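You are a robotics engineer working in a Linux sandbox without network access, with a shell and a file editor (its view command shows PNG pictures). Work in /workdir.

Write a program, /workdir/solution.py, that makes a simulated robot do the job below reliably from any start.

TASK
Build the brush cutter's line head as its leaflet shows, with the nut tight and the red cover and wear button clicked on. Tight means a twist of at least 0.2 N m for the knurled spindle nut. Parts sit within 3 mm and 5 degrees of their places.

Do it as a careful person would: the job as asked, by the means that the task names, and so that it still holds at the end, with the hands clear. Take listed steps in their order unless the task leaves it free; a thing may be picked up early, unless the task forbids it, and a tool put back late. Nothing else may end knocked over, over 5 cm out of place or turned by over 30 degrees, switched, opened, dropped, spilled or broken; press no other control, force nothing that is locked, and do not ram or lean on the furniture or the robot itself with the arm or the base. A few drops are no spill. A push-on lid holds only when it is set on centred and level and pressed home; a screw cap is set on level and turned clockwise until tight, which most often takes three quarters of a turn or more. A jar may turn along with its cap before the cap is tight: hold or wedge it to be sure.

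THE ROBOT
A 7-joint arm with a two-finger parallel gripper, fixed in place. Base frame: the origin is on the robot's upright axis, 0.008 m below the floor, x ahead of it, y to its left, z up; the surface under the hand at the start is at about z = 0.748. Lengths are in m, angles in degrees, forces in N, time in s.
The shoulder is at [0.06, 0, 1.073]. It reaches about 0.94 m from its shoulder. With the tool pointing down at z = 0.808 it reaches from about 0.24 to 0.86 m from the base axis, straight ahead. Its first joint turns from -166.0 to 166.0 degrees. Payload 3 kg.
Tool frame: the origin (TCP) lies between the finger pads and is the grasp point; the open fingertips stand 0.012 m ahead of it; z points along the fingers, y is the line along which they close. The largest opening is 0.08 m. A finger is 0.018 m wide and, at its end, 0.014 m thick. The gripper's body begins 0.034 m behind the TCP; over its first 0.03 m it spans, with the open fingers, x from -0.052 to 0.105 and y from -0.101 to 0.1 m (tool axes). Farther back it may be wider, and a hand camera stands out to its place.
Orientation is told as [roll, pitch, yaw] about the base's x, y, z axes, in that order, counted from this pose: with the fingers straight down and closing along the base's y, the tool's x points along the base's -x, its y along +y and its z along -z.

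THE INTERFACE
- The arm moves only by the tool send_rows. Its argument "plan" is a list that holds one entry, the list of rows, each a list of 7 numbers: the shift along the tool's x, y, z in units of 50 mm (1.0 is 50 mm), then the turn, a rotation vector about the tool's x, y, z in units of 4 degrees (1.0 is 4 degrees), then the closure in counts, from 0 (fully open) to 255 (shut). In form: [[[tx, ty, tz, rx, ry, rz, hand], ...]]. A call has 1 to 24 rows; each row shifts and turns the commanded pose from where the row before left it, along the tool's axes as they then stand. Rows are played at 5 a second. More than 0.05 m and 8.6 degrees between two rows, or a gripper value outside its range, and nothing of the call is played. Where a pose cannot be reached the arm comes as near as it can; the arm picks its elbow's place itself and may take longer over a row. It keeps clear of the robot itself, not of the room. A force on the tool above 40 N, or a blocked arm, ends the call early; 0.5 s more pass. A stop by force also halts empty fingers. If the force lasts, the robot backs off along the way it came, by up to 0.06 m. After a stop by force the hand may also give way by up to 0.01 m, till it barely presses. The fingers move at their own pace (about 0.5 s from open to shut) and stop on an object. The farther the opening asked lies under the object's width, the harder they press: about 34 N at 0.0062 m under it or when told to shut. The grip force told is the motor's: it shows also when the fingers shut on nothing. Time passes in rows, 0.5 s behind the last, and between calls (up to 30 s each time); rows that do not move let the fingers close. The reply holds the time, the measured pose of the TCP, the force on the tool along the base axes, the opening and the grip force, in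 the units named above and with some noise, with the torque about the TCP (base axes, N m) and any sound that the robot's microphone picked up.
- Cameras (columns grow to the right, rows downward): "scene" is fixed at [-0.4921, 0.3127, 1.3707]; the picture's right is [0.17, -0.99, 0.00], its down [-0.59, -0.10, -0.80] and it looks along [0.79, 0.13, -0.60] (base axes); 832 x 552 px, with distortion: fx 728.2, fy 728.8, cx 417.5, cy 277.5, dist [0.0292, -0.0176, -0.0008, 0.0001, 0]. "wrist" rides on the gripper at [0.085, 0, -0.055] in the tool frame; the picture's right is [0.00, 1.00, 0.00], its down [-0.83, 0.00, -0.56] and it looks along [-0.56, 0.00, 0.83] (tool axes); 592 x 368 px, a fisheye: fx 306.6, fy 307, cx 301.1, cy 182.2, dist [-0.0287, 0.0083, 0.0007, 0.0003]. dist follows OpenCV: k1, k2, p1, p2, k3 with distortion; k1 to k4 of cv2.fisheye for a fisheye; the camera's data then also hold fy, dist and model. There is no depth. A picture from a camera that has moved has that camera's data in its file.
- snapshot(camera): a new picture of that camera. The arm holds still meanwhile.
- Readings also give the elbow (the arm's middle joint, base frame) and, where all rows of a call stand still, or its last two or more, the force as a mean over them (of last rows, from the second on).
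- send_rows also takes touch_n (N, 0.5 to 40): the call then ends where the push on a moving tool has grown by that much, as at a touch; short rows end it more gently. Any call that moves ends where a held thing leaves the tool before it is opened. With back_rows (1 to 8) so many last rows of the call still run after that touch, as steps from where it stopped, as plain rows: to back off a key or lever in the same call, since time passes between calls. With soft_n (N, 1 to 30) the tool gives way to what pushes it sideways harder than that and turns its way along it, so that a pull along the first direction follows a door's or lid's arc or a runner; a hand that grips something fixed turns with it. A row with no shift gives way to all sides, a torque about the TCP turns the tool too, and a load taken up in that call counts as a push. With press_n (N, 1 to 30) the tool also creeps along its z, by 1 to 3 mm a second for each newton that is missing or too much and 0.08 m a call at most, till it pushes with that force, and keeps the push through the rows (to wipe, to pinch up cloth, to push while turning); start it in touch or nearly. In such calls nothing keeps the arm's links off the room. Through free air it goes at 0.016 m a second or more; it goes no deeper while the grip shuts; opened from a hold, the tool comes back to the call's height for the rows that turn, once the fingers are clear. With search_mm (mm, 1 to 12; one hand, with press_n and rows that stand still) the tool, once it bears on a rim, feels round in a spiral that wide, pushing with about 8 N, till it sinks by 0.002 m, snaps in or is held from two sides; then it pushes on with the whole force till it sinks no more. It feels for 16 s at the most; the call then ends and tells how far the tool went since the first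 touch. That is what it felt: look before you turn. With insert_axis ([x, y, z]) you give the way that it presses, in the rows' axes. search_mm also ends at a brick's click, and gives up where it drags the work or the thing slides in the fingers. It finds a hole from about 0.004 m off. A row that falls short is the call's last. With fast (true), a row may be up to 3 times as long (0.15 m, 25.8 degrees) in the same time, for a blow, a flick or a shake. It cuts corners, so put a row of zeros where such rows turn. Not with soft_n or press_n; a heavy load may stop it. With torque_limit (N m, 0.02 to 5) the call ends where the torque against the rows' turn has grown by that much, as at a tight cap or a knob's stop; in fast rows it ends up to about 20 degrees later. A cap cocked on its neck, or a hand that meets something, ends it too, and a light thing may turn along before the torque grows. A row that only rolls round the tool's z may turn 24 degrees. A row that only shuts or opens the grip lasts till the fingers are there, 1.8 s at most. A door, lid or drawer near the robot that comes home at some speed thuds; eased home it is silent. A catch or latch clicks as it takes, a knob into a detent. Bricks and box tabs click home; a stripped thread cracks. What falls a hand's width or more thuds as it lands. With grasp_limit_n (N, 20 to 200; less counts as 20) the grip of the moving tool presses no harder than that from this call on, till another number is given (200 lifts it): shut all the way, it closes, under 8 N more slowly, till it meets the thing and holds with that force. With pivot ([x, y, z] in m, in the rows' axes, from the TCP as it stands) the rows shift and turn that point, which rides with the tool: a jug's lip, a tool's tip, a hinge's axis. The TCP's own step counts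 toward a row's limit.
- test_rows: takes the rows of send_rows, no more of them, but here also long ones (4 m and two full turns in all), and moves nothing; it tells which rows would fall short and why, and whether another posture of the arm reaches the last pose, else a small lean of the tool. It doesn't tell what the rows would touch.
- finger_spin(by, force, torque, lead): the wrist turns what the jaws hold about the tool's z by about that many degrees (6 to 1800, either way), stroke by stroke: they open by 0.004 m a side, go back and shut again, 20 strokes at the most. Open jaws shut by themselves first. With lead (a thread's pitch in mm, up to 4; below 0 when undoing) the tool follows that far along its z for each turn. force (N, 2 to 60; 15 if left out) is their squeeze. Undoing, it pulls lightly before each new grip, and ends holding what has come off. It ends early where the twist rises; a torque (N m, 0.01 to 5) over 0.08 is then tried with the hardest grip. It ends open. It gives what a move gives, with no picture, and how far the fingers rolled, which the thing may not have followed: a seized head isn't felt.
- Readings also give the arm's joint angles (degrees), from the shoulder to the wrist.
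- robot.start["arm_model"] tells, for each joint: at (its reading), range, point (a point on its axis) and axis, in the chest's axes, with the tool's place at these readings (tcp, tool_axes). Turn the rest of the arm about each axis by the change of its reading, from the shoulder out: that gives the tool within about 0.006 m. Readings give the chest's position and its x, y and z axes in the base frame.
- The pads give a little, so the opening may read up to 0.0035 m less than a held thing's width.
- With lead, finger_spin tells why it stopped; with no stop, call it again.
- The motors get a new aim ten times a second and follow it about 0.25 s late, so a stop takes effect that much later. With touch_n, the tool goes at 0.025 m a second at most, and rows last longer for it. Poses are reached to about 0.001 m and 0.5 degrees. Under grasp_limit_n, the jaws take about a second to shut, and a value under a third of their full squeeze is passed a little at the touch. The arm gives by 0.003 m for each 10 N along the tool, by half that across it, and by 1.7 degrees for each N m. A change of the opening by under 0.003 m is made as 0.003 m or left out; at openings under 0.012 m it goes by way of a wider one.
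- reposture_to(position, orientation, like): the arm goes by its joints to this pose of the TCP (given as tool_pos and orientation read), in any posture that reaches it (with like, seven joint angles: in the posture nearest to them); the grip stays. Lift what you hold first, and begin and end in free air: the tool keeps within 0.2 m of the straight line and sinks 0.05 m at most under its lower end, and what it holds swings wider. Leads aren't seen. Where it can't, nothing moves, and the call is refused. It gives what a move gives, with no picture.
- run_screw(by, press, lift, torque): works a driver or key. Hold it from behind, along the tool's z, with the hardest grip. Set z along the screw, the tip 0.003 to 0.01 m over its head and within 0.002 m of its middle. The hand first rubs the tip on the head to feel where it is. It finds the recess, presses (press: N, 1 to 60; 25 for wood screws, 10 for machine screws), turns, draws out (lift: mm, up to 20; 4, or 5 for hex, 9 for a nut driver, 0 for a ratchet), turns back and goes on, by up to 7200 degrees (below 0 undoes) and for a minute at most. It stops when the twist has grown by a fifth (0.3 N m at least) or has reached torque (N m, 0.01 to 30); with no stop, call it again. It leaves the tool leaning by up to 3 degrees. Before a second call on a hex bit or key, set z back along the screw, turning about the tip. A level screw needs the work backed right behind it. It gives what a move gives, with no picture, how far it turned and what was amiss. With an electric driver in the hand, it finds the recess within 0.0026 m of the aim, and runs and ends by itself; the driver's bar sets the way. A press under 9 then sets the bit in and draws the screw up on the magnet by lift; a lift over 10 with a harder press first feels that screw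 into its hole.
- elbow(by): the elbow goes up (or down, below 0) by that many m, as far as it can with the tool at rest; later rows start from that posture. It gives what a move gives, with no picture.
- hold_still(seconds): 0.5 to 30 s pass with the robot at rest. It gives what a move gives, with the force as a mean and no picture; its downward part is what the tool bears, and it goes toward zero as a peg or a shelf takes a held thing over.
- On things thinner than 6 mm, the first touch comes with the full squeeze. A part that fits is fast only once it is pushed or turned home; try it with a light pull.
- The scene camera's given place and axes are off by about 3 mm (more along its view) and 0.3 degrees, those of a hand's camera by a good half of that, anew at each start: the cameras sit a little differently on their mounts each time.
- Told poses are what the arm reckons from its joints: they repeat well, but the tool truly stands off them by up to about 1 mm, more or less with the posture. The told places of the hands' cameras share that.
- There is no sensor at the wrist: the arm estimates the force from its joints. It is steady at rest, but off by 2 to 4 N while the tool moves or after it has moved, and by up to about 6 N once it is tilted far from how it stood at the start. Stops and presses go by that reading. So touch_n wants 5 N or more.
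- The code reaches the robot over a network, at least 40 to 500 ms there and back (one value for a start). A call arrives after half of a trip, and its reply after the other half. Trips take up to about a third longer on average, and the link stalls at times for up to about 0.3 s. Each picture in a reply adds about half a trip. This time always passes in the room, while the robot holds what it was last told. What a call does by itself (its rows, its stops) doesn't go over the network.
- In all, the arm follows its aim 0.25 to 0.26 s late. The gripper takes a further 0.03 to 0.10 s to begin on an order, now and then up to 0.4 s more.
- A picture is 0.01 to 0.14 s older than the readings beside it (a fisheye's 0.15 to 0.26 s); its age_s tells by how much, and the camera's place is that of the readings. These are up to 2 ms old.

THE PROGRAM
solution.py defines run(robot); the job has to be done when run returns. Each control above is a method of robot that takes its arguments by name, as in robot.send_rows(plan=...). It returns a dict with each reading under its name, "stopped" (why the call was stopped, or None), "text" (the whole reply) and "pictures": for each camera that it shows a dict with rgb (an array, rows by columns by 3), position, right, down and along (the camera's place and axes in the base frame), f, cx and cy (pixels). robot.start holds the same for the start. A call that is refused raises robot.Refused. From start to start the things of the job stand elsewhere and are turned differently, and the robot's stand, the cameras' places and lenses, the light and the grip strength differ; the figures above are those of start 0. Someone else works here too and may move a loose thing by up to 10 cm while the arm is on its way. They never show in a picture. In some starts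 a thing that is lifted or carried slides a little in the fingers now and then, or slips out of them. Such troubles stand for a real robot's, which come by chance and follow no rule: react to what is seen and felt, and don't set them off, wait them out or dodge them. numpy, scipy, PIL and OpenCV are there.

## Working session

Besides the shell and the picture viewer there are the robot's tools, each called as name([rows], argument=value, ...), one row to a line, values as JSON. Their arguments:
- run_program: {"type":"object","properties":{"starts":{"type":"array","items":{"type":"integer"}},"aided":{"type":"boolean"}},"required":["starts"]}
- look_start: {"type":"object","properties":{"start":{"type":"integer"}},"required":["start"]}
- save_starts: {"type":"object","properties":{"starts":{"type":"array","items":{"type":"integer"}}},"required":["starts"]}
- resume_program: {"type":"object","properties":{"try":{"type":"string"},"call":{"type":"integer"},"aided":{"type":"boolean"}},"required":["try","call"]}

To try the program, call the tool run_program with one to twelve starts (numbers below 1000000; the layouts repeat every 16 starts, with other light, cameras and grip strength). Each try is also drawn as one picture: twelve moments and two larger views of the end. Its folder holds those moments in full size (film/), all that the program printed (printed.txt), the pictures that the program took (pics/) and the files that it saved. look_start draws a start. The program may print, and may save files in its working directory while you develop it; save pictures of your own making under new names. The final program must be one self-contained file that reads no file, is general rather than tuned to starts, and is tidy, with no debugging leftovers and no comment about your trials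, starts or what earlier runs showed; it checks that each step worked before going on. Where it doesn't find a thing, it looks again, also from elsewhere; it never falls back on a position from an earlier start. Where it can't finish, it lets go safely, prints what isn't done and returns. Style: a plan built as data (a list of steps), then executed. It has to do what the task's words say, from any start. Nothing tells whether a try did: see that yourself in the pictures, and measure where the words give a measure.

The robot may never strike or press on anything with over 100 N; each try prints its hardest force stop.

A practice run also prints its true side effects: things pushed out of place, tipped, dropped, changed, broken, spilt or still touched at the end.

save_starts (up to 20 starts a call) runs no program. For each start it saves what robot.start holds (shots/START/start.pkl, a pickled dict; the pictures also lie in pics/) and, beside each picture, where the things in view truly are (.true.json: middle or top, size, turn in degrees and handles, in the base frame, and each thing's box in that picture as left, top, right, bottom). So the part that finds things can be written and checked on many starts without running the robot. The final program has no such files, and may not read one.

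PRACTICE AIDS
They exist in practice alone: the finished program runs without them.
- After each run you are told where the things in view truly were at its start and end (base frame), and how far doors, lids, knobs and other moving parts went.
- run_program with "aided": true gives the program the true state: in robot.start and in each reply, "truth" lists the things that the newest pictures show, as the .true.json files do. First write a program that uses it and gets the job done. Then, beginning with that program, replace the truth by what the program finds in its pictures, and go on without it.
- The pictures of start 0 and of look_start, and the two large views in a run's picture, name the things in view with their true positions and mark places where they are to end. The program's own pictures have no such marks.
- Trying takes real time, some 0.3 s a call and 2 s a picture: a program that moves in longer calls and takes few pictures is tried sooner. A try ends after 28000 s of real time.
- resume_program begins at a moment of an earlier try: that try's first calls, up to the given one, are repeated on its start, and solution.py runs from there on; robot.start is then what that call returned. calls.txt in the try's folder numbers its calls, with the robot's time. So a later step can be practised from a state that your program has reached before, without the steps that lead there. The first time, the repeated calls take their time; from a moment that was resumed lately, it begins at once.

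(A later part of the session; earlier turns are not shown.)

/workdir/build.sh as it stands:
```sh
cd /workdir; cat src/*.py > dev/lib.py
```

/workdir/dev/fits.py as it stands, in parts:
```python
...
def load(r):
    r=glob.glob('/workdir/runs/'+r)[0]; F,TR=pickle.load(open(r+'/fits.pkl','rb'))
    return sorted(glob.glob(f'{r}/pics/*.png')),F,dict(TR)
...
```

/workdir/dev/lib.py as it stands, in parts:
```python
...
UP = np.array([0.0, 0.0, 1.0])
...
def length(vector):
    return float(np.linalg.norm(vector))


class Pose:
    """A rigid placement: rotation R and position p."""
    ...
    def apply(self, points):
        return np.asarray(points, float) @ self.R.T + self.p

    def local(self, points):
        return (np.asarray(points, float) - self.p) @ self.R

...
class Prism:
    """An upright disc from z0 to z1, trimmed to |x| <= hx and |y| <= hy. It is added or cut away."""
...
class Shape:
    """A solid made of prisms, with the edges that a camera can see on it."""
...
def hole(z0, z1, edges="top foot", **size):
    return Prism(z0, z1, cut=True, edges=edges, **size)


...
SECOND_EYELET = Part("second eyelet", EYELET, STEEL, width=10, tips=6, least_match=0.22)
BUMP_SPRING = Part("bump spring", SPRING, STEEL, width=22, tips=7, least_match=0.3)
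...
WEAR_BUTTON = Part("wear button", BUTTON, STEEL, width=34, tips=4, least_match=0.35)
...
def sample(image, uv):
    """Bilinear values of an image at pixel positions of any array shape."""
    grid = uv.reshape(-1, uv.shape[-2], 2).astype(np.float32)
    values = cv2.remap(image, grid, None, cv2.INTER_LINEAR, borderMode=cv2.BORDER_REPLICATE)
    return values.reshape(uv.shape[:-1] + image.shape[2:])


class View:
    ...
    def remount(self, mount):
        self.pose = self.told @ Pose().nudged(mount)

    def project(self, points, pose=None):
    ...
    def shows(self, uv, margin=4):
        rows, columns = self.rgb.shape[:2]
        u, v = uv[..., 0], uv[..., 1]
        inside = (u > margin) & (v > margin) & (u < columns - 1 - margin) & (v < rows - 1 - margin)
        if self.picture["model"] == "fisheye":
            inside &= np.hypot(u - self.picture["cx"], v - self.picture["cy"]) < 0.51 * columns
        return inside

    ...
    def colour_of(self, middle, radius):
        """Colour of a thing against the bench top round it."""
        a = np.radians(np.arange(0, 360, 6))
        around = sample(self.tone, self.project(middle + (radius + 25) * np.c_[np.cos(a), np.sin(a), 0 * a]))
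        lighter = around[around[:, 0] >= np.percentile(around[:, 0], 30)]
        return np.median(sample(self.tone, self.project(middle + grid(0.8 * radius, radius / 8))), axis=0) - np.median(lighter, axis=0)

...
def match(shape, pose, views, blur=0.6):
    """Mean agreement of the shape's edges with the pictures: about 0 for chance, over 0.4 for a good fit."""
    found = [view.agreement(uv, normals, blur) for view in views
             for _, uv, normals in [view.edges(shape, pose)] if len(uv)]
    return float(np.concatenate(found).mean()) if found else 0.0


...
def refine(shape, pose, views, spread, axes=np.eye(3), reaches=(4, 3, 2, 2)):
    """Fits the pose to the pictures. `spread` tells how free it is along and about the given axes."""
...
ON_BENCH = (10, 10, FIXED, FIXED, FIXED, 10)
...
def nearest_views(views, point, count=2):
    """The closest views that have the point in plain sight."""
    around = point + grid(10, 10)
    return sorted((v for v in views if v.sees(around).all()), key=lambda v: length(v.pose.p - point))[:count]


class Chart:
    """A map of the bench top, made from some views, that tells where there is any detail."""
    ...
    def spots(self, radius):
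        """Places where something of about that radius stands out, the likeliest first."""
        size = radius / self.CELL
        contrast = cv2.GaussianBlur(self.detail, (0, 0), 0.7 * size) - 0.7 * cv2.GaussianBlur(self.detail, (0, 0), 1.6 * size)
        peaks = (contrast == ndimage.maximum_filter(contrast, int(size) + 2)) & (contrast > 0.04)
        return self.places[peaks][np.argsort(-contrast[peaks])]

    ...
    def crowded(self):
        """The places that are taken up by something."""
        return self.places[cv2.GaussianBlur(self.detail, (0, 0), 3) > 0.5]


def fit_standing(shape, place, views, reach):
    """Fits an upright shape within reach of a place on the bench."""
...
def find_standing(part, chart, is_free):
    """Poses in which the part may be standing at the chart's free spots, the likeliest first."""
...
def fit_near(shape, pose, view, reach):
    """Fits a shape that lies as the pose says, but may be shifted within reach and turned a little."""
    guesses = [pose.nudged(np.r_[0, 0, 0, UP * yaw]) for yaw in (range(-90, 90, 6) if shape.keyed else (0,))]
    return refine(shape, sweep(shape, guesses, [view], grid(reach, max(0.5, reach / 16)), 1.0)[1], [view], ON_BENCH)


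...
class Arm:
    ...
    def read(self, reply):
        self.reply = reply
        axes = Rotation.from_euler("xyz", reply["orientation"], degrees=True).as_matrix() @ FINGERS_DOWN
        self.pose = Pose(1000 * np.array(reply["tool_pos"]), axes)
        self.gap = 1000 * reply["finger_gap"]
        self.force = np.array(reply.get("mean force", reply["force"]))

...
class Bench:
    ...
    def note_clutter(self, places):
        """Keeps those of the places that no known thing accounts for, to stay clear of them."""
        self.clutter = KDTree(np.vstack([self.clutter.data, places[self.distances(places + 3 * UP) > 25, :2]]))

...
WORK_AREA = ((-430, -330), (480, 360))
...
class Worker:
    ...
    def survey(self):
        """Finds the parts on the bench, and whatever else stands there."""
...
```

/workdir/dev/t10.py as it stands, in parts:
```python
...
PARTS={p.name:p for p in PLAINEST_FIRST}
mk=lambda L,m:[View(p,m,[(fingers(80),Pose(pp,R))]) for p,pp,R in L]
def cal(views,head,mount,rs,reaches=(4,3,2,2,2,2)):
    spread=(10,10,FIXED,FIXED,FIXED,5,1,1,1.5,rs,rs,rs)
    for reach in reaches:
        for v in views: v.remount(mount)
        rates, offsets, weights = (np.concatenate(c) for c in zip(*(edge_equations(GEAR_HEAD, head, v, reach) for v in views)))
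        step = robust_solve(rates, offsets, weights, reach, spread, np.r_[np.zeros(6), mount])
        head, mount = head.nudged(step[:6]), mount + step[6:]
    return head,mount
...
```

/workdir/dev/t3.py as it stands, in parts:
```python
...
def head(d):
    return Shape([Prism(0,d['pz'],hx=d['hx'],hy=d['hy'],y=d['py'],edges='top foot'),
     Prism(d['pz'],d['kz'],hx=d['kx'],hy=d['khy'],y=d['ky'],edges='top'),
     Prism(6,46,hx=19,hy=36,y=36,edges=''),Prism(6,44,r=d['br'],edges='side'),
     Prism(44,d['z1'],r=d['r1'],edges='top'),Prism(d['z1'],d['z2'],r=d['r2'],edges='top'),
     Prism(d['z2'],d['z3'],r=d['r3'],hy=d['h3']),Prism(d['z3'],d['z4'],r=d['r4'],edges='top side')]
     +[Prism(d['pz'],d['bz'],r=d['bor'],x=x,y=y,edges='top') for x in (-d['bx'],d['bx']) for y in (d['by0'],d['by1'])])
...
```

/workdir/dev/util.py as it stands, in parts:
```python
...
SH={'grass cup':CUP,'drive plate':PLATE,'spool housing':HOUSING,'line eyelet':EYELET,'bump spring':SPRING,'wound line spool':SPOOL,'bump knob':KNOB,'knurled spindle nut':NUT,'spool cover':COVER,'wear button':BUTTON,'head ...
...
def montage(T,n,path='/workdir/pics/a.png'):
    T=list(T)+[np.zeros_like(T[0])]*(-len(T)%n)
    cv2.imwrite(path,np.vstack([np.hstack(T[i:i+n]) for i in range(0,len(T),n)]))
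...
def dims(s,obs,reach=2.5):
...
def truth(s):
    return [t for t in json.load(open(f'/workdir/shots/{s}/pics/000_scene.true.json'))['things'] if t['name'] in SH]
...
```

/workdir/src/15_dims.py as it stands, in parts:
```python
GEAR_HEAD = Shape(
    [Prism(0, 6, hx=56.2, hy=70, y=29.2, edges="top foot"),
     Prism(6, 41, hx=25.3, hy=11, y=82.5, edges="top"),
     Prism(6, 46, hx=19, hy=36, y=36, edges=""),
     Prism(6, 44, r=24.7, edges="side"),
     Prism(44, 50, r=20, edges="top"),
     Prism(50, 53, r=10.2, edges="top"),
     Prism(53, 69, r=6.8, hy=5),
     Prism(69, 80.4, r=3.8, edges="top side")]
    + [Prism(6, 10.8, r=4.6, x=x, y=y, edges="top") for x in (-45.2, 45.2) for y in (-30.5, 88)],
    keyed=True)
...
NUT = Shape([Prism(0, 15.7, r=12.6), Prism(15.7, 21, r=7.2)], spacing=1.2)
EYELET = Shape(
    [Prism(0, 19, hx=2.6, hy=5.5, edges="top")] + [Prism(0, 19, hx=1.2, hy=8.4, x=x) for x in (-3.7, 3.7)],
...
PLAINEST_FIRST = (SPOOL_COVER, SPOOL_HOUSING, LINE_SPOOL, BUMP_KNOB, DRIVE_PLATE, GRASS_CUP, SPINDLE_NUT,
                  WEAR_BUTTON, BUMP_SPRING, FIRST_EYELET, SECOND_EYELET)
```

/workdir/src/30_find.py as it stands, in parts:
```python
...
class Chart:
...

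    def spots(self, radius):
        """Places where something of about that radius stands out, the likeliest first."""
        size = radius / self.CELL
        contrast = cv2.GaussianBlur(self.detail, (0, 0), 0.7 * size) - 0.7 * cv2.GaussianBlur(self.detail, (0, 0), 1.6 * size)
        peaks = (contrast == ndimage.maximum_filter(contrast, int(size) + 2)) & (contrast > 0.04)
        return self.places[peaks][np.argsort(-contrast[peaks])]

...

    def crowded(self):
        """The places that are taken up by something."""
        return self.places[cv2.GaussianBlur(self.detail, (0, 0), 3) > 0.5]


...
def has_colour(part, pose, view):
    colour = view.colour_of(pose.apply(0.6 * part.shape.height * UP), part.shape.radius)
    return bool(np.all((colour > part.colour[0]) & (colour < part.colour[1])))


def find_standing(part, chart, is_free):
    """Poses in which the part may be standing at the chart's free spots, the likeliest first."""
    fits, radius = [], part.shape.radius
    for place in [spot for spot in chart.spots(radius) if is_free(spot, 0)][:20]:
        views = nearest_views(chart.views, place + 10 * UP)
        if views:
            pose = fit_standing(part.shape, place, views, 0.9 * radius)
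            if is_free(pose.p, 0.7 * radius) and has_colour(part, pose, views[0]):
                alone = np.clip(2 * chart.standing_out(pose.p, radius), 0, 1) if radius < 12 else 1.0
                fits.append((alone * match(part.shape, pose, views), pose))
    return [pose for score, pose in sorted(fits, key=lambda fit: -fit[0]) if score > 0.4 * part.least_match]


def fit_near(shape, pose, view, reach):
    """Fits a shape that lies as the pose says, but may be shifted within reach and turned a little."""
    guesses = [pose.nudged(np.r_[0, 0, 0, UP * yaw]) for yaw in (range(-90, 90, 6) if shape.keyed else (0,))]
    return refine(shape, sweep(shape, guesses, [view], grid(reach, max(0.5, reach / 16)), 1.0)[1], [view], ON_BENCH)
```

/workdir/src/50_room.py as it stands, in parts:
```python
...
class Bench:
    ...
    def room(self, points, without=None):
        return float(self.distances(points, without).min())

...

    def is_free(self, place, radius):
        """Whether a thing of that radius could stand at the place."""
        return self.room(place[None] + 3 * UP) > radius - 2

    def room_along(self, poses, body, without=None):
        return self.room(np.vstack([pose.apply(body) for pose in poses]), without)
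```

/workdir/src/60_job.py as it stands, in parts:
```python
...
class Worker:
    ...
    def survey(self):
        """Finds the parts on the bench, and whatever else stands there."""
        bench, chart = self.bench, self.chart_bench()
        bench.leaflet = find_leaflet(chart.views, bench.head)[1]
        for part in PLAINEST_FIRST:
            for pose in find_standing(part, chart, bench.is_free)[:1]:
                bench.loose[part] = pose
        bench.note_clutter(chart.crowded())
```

```bash
cd /workdir && python3 - <<'E'
def sub(path,a,b):
    s=open(path).read(); assert a in s,(path,a); open(path,'w').write(s.replace(a,b))
f='src/15_dims.py'
sub(f,'hx=56.2, hy=70, y=29.2','hx=55.8, hy=69.6, y=29')
sub(f,'hx=25.3, hy=11, y=82.5','hx=25.1, hy=11, y=82')
sub(f,'r=24.7','r=24.6'); sub(f,'Prism(44, 50, r=20,','Prism(44, 50, r=19.9,'); sub(f,'r=10.2, edges','r=10.1, edges')
sub(f,'(-45.2, 45.2) for y in (-30.5, 88)','(-45, 45) for y in (-30.3, 87.5)')
E
sh build.sh; cat > dev/t11.py <<'E'
from t10 import *
OBS={}; DX={}; M=[]
for path in sys.argv[1:]:
    d=pickle.load(open(path+'/survey.pkl','rb')); C=mk(d['cal'],d['mount'])[1::2]
    h,mm=cal(C,Pose(*d['head']),d['mount'],.1); M.append(mm)
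    for v in C: v.remount(mm); OBS.setdefault('head',(GEAR_HEAD,[]))[1].append((h,v))
    for k,(p,R,L) in d['close'].items():
        W=mk(L,mm); sh=PARTS[k].shape; t=W[0].screens[0][1].R; k=k.split()[1]
        b=fit_near(sh,Pose(p,R),W[1],8); c=refine(sh,b,[W[2]],ON_BENCH); DX.setdefault(k,[]).append(((c.p-b.p)@t)[0])
        j=refine(sh,b,W[1:],ON_BENCH)
        for v in W[1:]: OBS.setdefault(k,(sh,[]))[1].append((j,v))
print(np.mean(M,0),np.std(M,0))
for k,(sh,o) in OBS.items():
    print(k,np.array(DX.get(k,[]))); dims(sh,o)
E
python3 dev/t11.py runs/012*
```

```text
[-0.99  0.35 -0.1  -0.05 -0.02  0.1 ] [1.07 1.26 2.04 0.12 0.17 0.06]
head []
   prism 0 foot z=0 r=999.0 hx=55.8 hy=69.6: dr,dx,dy,dz [ 0.   -0.06 -0.34  0.07] n 3629 w 0.94 mad 0.24
   prism 0 top  z=6 r=999.0 hx=55.8 hy=69.6: dr,dx,dy,dz [ 0.    0.25 -0.03 -0.14] n 13677 w 0.93 mad 0.32
   prism 1 top  z=41 r=999.0 hx=25.1 hy=11.0: dr,dx,dy,dz [ 0.    0.28 -0.09 -0.59] n 3346 w 0.81 mad 0.55
   prism 3 side z=None r=24.6 hx=0.0 hy=0.0: dr,dx,dy,dz [-0.22  0.    0.    0.  ] n 1846 w 0.87 mad 0.39
   prism 4 top  z=50 r=19.9 hx=0.0 hy=0.0: dr,dx,dy,dz [ 0.    0.    0.   -0.28] n 3851 w 0.84 mad 0.60
   prism 5 top  z=53 r=10.1 hx=0.0 hy=0.0: dr,dx,dy,dz [ 0.27  0.    0.   -0.2 ] n 1524 w 0.68 mad 0.70
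   prism 6 foot z=53 r=6.8 hx=0.0 hy=5.0: dr,dx,dy,dz [-0.19  0.   -0.48 -0.37] n 773 w 0.90 mad 0.68
   prism 6 top  z=69 r=6.8 hx=0.0 hy=5.0: dr,dx,dy,dz [-0.05  0.   -0.29 -0.36] n 1217 w 0.88 mad 0.71
   prism 6 side z=None r=6.8 hx=0.0 hy=5.0: dr,dx,dy,dz [-0.12  0.    0.    0.  ] n 640 w 0.96 mad 0.36
   prism 7 top  z=80.4 r=3.8 hx=0.0 hy=0.0: dr,dx,dy,dz [-0.38  0.    0.   -0.08] n 1152 w 0.71 mad 0.85
   prism 7 side z=None r=3.8 hx=0.0 hy=0.0: dr,dx,dy,dz [ 0.11  0.    0.   -0.  ] n 720 w 0.85 mad 0.65
   prism 8 top  z=10.8 r=4.6 hx=0.0 hy=0.0: dr,dx,dy,dz [0.12 0.   0.   0.29] n 1116 w 0.90 mad 0.54
   prism 9 top  z=10.8 r=4.6 hx=0.0 hy=0.0: dr,dx,dy,dz [0.2 0.  0.  0.2] n 900 w 0.92 mad 0.48
   prism 10 top  z=10.8 r=4.6 hx=0.0 hy=0.0: dr,dx,dy,dz [0.09 0.   0.   0.42] n 1014 w 0.92 mad 0.50
   prism 11 top  z=10.8 r=4.6 hx=0.0 hy=0.0: dr,dx,dy,dz [0.24 0.   0.   0.01] n 676 w 0.93 mad 0.43
cup [-0.91  0.02 -0.09 -0.22 -0.02  0.28 -0.21 -0.46]
   prism 0 foot z=0 r=29.1 hx=0.0 hy=0.0: dr,dx,dy,dz [-0.21  0.    0.    0.14] n 551 w 0.42 mad 0.58
   prism 0 top  z=11.7 r=29.1 hx=0.0 hy=0.0: dr,dx,dy,dz [-0.16  0.    0.   -0.26] n 1408 w 0.82 mad 0.52
   prism 0 side z=None r=29.1 hx=0.0 hy=0.0: dr,dx,dy,dz [-0.11  0.    0.    0.  ] n 160 w 0.84 mad 0.68
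   prism 1 top  z=11.7 r=26.2 hx=0.0 hy=0.0: dr,dx,dy,dz [0.03 0.   0.   0.16] n 1280 w 0.80 mad 0.47
   prism 2 top  z=2.2 r=12.2 hx=0.0 hy=0.0: dr,dx,dy,dz [-0.26  0.    0.    0.03] n 576 w 0.92 mad 0.37
plate [-0.4  -0.08 -0.04 -0.9  -0.4   0.1  -0.59 -0.39]
   prism 0 foot z=0 r=22.0 hx=0.0 hy=0.0: dr,dx,dy,dz [-0.26  0.    0.    0.12] n 916 w 0.96 mad 0.25
   prism 0 top  z=11.6 r=22.0 hx=0.0 hy=0.0: dr,dx,dy,dz [-0.05  0.    0.   -0.21] n 2176 w 0.94 mad 0.37
   prism 0 side z=None r=22.0 hx=0.0 hy=0.0: dr,dx,dy,dz [-0.24  0.    0.    0.  ] n 320 w 0.94 mad 0.51
   prism 1 top  z=11.6 r=7.5 hx=0.0 hy=5.5: dr,dx,dy,dz [-0.15  0.   -0.09 -0.01] n 672 w 0.98 mad 0.27
nut [-0.51  0.14 -0.39 -0.31 -0.24  0.09 -0.66 -0.64]
   prism 0 foot z=0 r=12.6 hx=0.0 hy=0.0: dr,dx,dy,dz [-0.    0.    0.    0.22] n 464 w 0.96 mad 0.31
   prism 0 top  z=15.7 r=12.6 hx=0.0 hy=0.0: dr,dx,dy,dz [-0.24  0.    0.   -0.27] n 920 w 0.86 mad 0.53
   prism 0 side z=None r=12.6 hx=0.0 hy=0.0: dr,dx,dy,dz [-0.01  0.    0.    0.  ] n 384 w 0.91 mad 0.32
   prism 1 foot z=15.7 r=7.2 hx=0.0 hy=0.0: dr,dx,dy,dz [0.02 0.   0.   0.3 ] n 274 w 0.84 mad 0.34
   prism 1 top  z=21 r=7.2 hx=0.0 hy=0.0: dr,dx,dy,dz [ 0.24  0.    0.   -0.33] n 576 w 0.86 mad 0.62
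   prism 1 side z=None r=7.2 hx=0.0 hy=0.0: dr,dx,dy,dz [-0.18  0.    0.   -0.  ] n 96 w 0.65 mad 0.69
spring [-0.15  0.25 -0.29  0.15  0.15  0.24  0.58 -0.26]
   prism 0 foot z=1 r=10.5 hx=0.0 hy=0.0: dr,dx,dy,dz [-0.02  0.    0.    0.58] n 388 w 0.72 mad 0.75
   prism 0 top  z=20.2 r=10.5 hx=0.0 hy=0.0: dr,dx,dy,dz [-0.12  0.    0.   -0.11] n 832 w 0.80 mad 0.63
   prism 0 side z=None r=10.5 hx=0.0 hy=0.0: dr,dx,dy,dz [-0.09  0.    0.    0.  ] n 480 w 0.72 mad 0.63
   prism 1 top  z=20.2 r=8.5 hx=0.0 hy=0.0: dr,dx,dy,dz [ 0.05  0.    0.   -0.03] n 704 w 0.90 mad 0.57
button [-0.28 -0.12  0.06 -0.48 -0.45 -0.35 -0.22 -0.48]
   prism 1 foot z=6 r=17.0 hx=0.0 hy=0.0: dr,dx,dy,dz [0.   0.   0.   0.16] n 622 w 0.77 mad 0.21
   prism 1 top  z=11.5 r=17.0 hx=0.0 hy=0.0: dr,dx,dy,dz [ 0.04  0.    0.   -0.08] n 1180 w 0.71 mad 0.37
   prism 1 side z=None r=17.0 hx=0.0 hy=0.0: dr,dx,dy,dz [-0.06  0.    0.    0.  ] n 96 w 0.72 mad 0.25
   prism 2 top  z=15 r=13.5 hx=0.0 hy=0.0: dr,dx,dy,dz [0.   0.   0.   0.08] n 1088 w 0.72 mad 0.27
eyelet [-0.76  0.04  0.36  0.36  0.05  0.17  0.18  0.28]
   prism 0 top  z=19 r=999.0 hx=2.6 hy=5.5: dr,dx,dy,dz [ 0.    0.   -0.09 -0.05] n 192 w 0.66 mad 0.28
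   prism 1 foot z=0 r=999.0 hx=1.2 hy=8.4: dr,dx,dy,dz [ 0.   -0.25 -1.16 -0.44] n 100 w 0.50 mad 0.42
   prism 1 top  z=19 r=999.0 hx=1.2 hy=8.4: dr,dx,dy,dz [ 0.   -0.04 -0.02 -0.03] n 464 w 0.66 mad 0.38
   prism 1 side z=None r=999.0 hx=1.2 hy=8.4: dr,dx,dy,dz [0.   0.   0.15 0.2 ] n 664 w 0.60 mad 0.28
   prism 2 foot z=0 r=999.0 hx=1.2 hy=8.4: dr,dx,dy,dz [ 0.   -0.19 -0.83 -0.15] n 78 w 0.55 mad 0.31
   prism 2 top  z=19 r=999.0 hx=1.2 hy=8.4: dr,dx,dy,dz [ 0.   -0.05 -0.03 -0.01] n 464 w 0.67 mad 0.32
   prism 2 side z=None r=999.0 hx=1.2 hy=8.4: dr,dx,dy,dz [ 0.   -0.02 -0.06  0.  ] n 548 w 0.67 mad 0.33
```

```bash
cd /workdir && cat > dev/ed.py <<'E'
def sub(path,a,b):
    path='/workdir/'+path; s=open(path).read(); assert a in s,(path,a); open(path,'w').write(s.replace(a,b))
def cut(path,a,b,new):
    path='/workdir/'+path; s=open(path).read(); i=s.index(a); j=s.index(b,i) if b else len(s); open(path,'w').write(s[:i]+new+s[j:])
E
cd dev; python3 - <<'E'
from ed import *
f='src/15_dims.py'
cut(f,'CUP = ','EYELET = ','''CUP = Shape([Prism(0, 11.6, r=28.9), hole(2.2, 11.6, r=26.2, edges="top"), hole(0, 2.2, r=12, edges="top")])
PLATE = Shape([Prism(0, 11.4, r=21.9), hole(0, 11.4, r=7.4, hy=5.4, edges="top")], spacing=1.0, keyed=True)
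HOUSING = Shape(
    [Prism(0, 36, r=48.8, hx=45.8), hole(3.8, 36, r=45.6, hx=42.7), hole(0, 3.8, r=7.5, hy=5.6)]
    + [hole(16.5, 36, hx=1.6, hy=6.2, x=x, edges="top foot side") for x in (-44.25, 44.25)],
    keyed=True)
NUT = Shape([Prism(0, 15.6, r=12.5), Prism(15.6, 20.8, r=7.3)], spacing=1.2)
''')
sub(f,'r=32.3','r=32.1'); sub(f,'r=29.6','r=29.5'); sub(f,'r=18.1','r=18'); sub(f,'r=25.1)','r=25)'); sub(f,'r=21.5','r=21.4')
sub(f,'r=50.3','r=50'); sub(f,'r=26.3','r=26.1'); sub(f,'r=22.3','r=22.2')
E
cd ..; sh build.sh; cat > dev/t8.py <<'E'
from util import *
def one(path):
    o=[]
    s=int(path.split('start')[1]); b,V=survey(path); t0=time.time()
    for v in V: v.screens.append((GEAR_HEAD,b.head))
    ch=Chart(V,b.head,*WORK_AREA)
    T=truth(s)
    for part in PLAINEST_FIRST:
        f=find_standing(part,ch,b.is_free)
        if f: b.loose[part]=p=f[0]
        e,t=min(((length(np.array(t['centre'][:2])*1000-p.p[:2]),t) for t in T if SH[t['name']] is part.shape),key=lambda x:x[0])
        if not f or e>4:
            c=np.r_[np.array(t['centre'][:2])*1000,b.level]; W=nearest_views(V,c+10*UP); q=fit_standing(part.shape,c,W,5)
            sp=[x for x in ch.spots(part.shape.radius)]
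            o.append(('BAD',part.name,len(f),e,b.head.local(p.p),b.head.local(c),match(part.shape,q,W),W[0].colour_of(q.apply(.6*part.shape.height*UP),part.shape.radius),min((length(x-c),i) for i,x in enumerate(sp))))
    b.note_clutter(ch.crowded()); c=b.head.local(np.c_[b.clutter.data,np.zeros(b.clutter.n)])
    print(path,'%.0fs'%(time.time()-t0),o,'clutter',np.unique((c[c[:,0]<360,:2]/40).round()*40,axis=0).astype(int).tolist())
from multiprocessing import Pool
cv2.setNumThreads(1)
Pool(2).map(one,sys.argv[1:],1)
E
OMP_NUM_THREADS=1 OPENBLAS_NUM_THREADS=1 python3 dev/t8.py runs/012* runs/006_start{3,10,30}
```

```text
runs/012_start0 13s [] clutter [[320, -240], [360, -240], [360, -120]]
runs/012_start2 14s [] clutter [[120, 360], [160, 360], [280, 320], [280, 360], [320, -240], [360, -240], [360, -120]]
runs/012_start5 12s [] clutter [[320, -240], [360, -240], [360, -120]]
runs/012_start7 13s [('BAD', 'second eyelet', 5, 350.7607618603442, array([ 392.62, -244.91,    0.  ]), array([ 85.63, -75.24,   0.  ]), 0.4387497007846832, array([-0.02, -0.18, -0.04], dtype=float32), (2.7813265510477705, 0))] clutter [[-280, -120], [-280, -80], [240, 360], [320, -240], [360, -240], [360, -120]]
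runs/006_start3 13s [] clutter [[320, -240], [360, -240], [360, -120]]
runs/006_start30 13s [] clutter [[320, -240], [360, -240], [360, -120]]
runs/012_start1 14s [('BAD', 'spool housing', 0, 444.99112482944525, array([300.31,  83.64,   0.  ]), array([-144.68,   85.32,   -0.  ]), 0.6732096076011658, array([-0.86, -0.28, -0.07], dtype=float32), (101.8439424531558, 5)), ('BAD', 'spindle nut', 2, 4.04871067046767, array([-197.02, -147.14,   -0.  ]), array([-193.7 , -149.45,    0.  ]), 0.5436400771141052, array([-0.74, -0.29, -0.08], dtype=float32), (4.232669301626376, 12)), ('BAD', 'wear button', 6, 469.01890146483726, array([404.41,  -0.74,  -0.  ]), array([-45.4 , 132.13,  -0.01]), 0.4941858649253845, array([ 0.17, -0.16, -0.04], dtype=float32), (42.20235568462198, 26)), ('BAD', 'second eyelet', 3, 462.3914960138124, array([ 484.75, -223.24,   -0.  ]), array([ 43.85, -83.91,   0.  ]), 0.3156977891921997, array([ 0.19, -0.25, -0.05], dtype=float32), (2.8470575712349286, 7))] clutter [[-200, 80], [-160, 160], [-120, 80], [-120, 120], [-120, 160], [-80, 80], [-80, 120], [320, -240], [360, -240], [360, -120]]
runs/012_start4 13s [] clutter [[320, -240], [320, 360], [360, -240], [360, -120]]
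runs/012_start6 13s [] clutter [[320, -240], [360, -240], [360, -120]]
runs/012_start8 13s [] clutter [[320, -240], [360, -240], [360, -120]]
runs/006_start10 13s [('BAD', 'first eyelet', 3, 745.4661130969672, array([ 476.74, -226.21,   -0.  ]), array([-267.63, -185.85,    0.  ]), 0.2953767776489258, array([-0.03, -0.17, -0.04], dtype=float32), (4.106085844453021, 28)), ('BAD', 'second eyelet', 2, 717.2564158484319, array([ 448.41, -227.48,   -0.  ]), array([-267.63, -185.85,    0.  ]), 0.2953767776489258, array([-0.03, -0.17, -0.04], dtype=float32), (4.106085844453021, 28))] clutter [[360, -120]]
```

```bash
cd /workdir && cat > dev/t9.py <<'E'
from util import *
T=[]
for path in sys.argv[1:]:
    s=int(path.split('start')[1]); b,V=survey(path)
    for v in V: v.screens.append((GEAR_HEAD,b.head))
    ch=Chart(V,b.head,*WORK_AREA)
    x,y=np.meshgrid(np.arange(-430,482,1.5),np.arange(360,-330,-1.5))
    P=b.head.apply(np.stack([x,y,0*x],-1)); best=np.zeros(x.shape); im=np.zeros(x.shape+(3,),np.uint8)
    for v in V:
        w=v.shows(v.project(P),6)/np.linalg.norm(P-v.pose.p,axis=2)
        k=w>best; best[k]=w[k]; im[k]=sample(v.rgb,v.project(P))[k]
    T.append(np.vstack([im[...,::-1],cv2.cvtColor(cv2.resize((ch.detail[::-1]*255).astype('uint8'),im.shape[1::-1]),cv2.COLOR_GRAY2BGR)]))
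montage(T,3)
E
python3 dev/t9.py runs/012_start{1,7} runs/006_start10
```

```text
(no output)
```

View /workdir/pics/a.png

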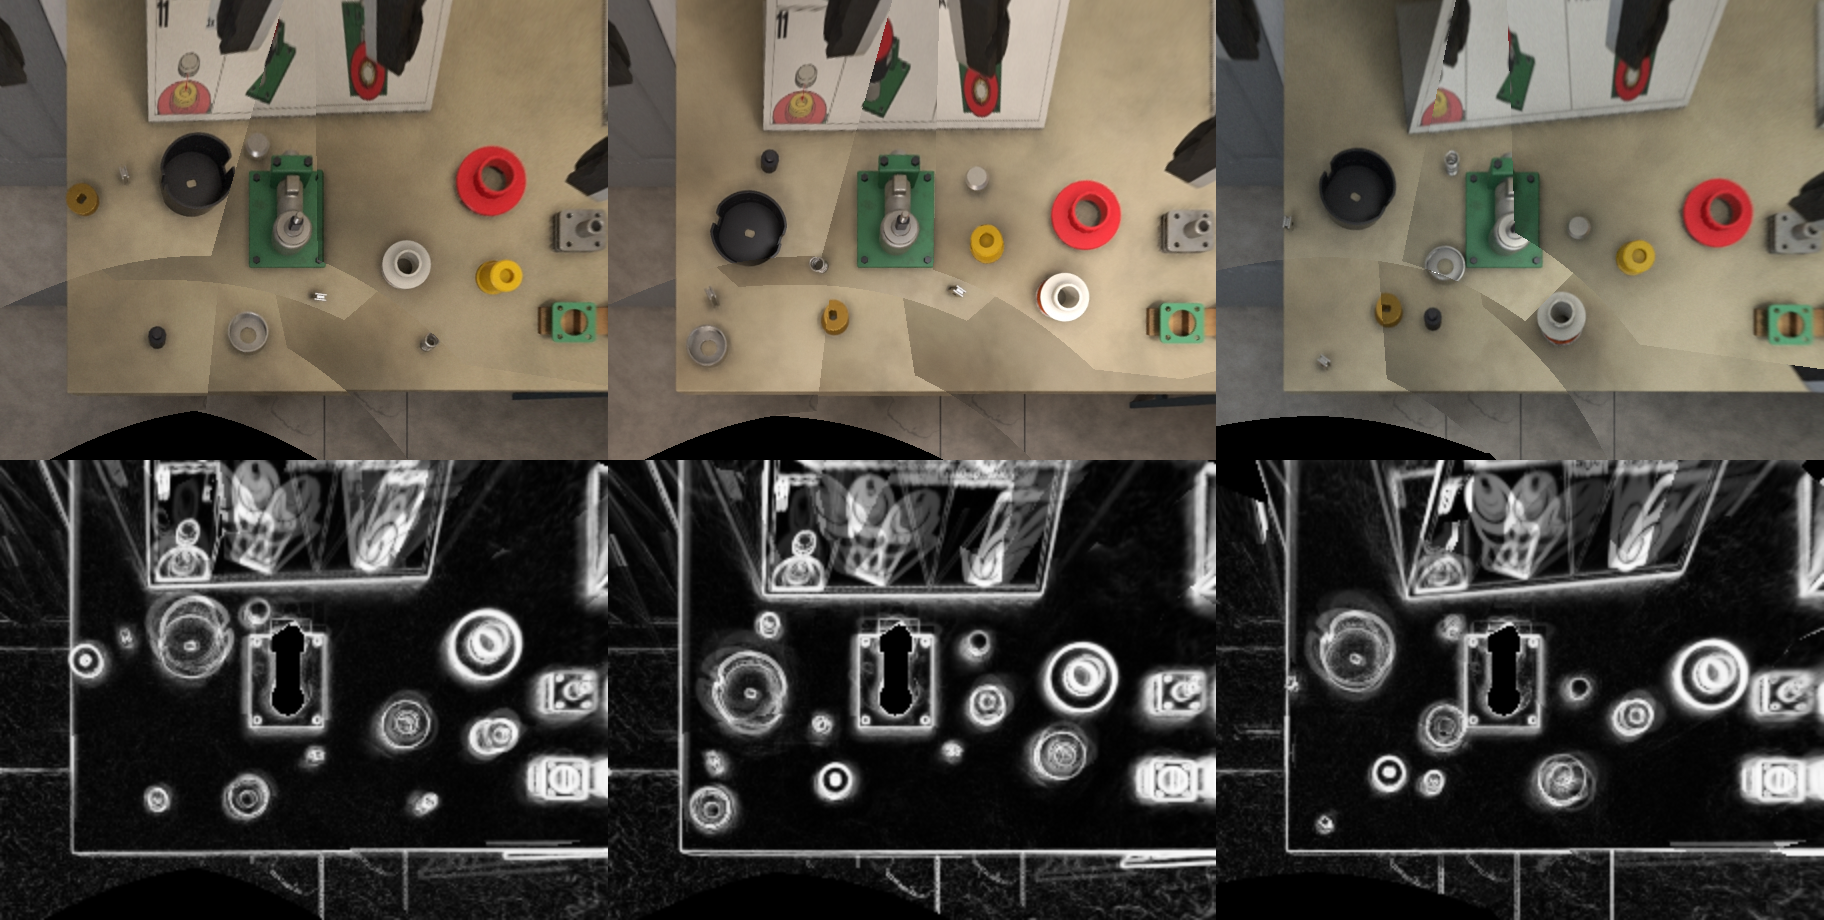

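```bash
cd /workdir/dev; python3 - <<'E'
from ed import *
f='src/30_find.py'
cut(f,'    def spots(self','    def crowded','''    def spots(self, radius, room):
        """Places where a blob of about that radius stands out, each with its strength from 0 to 1; the strongest first.

        `room` gives the distance of points from the things that are known already.
        """
        size = 0.7 * (radius + 4) / self.CELL
        unknown = room(self.places.reshape(-1, 3) + 3 * UP).reshape(self.detail.shape) > 3
        xx, yy, xy = (ndimage.gaussian_filter(self.detail * unknown, size, order, mode="nearest") for order in ((0, 2), (2, 0), (1, 1)))
        strength = -6 * size ** 2 * ((xx + yy) / 2 + np.hypot((xx - yy) / 2, xy))
        peaks = (strength == ndimage.maximum_filter(strength, int(size) + 2)) & (strength > 0.1)
        return sorted(zip(self.places[peaks], np.minimum(strength[peaks], 1)), key=lambda spot: -spot[1])

''')
cut(f,'def find_standing','def fit_near','''def find_standing(part, chart, room):
    """Poses in which the part may be standing at the chart's spots, the likeliest first."""
    fits, radius = [], part.shape.radius
    for place, strength in chart.spots(radius, room)[:16]:
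        views = nearest_views(chart.views, place + 10 * UP)
        if views:
            pose = fit_standing(part.shape, place, views, 0.9 * radius)
            if room(pose.p[None] + 3 * UP)[0] > 0.7 * radius - 2 and has_colour(part, pose, views[0]):
                fits.append((match(part.shape, pose, views) * (strength if radius < 12 else 1), pose))
    return [pose for score, pose in sorted(fits, key=lambda fit: -fit[0]) if score > 0.4 * part.least_match]


''')
sub('src/60_job.py','find_standing(part, chart, bench.is_free)','find_standing(part, chart, bench.distances)')
cut('src/50_room.py','    def is_free','    def room_along','')
sub('dev/t8.py','b.is_free','b.distances'); sub('dev/t8.py','[x for x in ch.spots(part.shape.radius)]','[x for x,_ in ch.spots(part.shape.radius,b.distances)]')
sub('dev/t8.py',"        if f: b.loose[part]=p=f[0]\n","""        if f and part in (WEAR_BUTTON,BUMP_SPRING,SECOND_EYELET):
            sp=ch.spots(part.shape.radius,b.distances); o.append([(round(match(part.shape,q,nearest_views(V,q.p+10*UP)),2),round(float(min(sp,key=lambda x:length(x[0]-q.p))[1]),2)) for q in f[:2]])
        if f: b.loose[part]=p=f[0]
""")
sub('dev/t8.py','c[:,0]<360','c[:,0]<300')
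E
cd ..; sh build.sh; OMP_NUM_THREADS=1 OPENBLAS_NUM_THREADS=1 python3 dev/t8.py runs/012* runs/006_start{3,10,30}
```

```text
runs/012_start0 13s [[(0.65, 0.8), (0.28, 0.79)], [(0.58, 1.0), (0.3, 0.73)], [(0.34, 0.74), (0.34, 0.56)]] clutter []
runs/012_start2 14s [[(0.56, 0.89), (0.27, 0.82)], [(0.6, 1.0), (0.17, 1.0)], [(0.45, 0.13), (0.29, 0.99)], ('BAD', 'second eyelet', 3, 165.6544785181401, array([-326.97,  -45.22,   -0.  ]), array([-167.29,  -89.29,    0.  ]), 0.28914791345596313, array([-0.34, -0.05, -0.02], dtype=float32), (4.086911660754628, 0))] clutter [[120, 360], [160, 360], [280, 320], [280, 360]]
runs/012_start5 13s [[(0.56, 0.63), (0.28, 0.63)], [(0.51, 1.0), (0.13, 0.93)], [(0.39, 0.98), (0.13, 0.7)]] clutter []
runs/012_start8 15s [[(0.51, 0.88), (0.26, 0.56)], [(0.47, 0.96), (0.21, 0.78)], [(0.29, 0.77), (0.17, 0.62)]] clutter []
runs/006_start10 14s [[(0.55, 0.67), (0.29, 0.52)], [(0.4, 0.8), (0.25, 1.0)], [(0.55, 0.51), (0.28, 0.74)], ('BAD', 'second eyelet', 4, 261.4024348105643, array([-359.79,  281.64,    0.  ]), array([-317.82,   23.63,   -0.  ]), 0.2786039710044861, array([ 0.03, -0.17, -0.03], dtype=float32), (3.1955289598787058, 1))] clutter []
runs/012_start1 13s [('BAD', 'spindle nut', 2, 4.04871067046767, array([-197.02, -147.14,   -0.  ]), array([-193.7 , -149.45,    0.  ]), 0.5436400771141052, array([-0.74, -0.29, -0.08], dtype=float32), (20.075172872445535, 13)), [(0.49, 0.66), (0.26, 0.56)], [(0.44, 0.95), (0.14, 1.0)], [(0.29, 0.74), (0.21, 0.66)]] clutter []
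runs/012_start4 14s [[(0.48, 0.4), (0.35, 0.99)], [(0.46, 0.96), (0.18, 0.92)], [(0.28, 0.87), (0.23, 0.48)]] clutter []
runs/012_start6 13s [[(0.53, 0.94), (0.28, 0.79)], [(0.48, 1.0), (0.17, 1.0)], [(0.45, 0.8), (0.41, 0.6)]] clutter []
runs/012_start7 13s [[(0.55, 0.96), (0.28, 0.73)], [(0.53, 1.0), (0.19, 0.83)], [(0.28, 0.76), (0.32, 0.63)]] clutter [[240, 360]]
runs/006_start3 13s [[(0.55, 0.95), (0.27, 0.87)], [(0.47, 0.98), (0.2, 0.95)], [(0.29, 0.65), (0.17, 0.65)]] clutter []
runs/006_start30 13s [[(0.5, 1.0), (0.24, 0.5)], [(0.51, 1.0), (0.18, 1.0)], [(0.3, 1.0), (0.28, 0.6)]] clutter []
```

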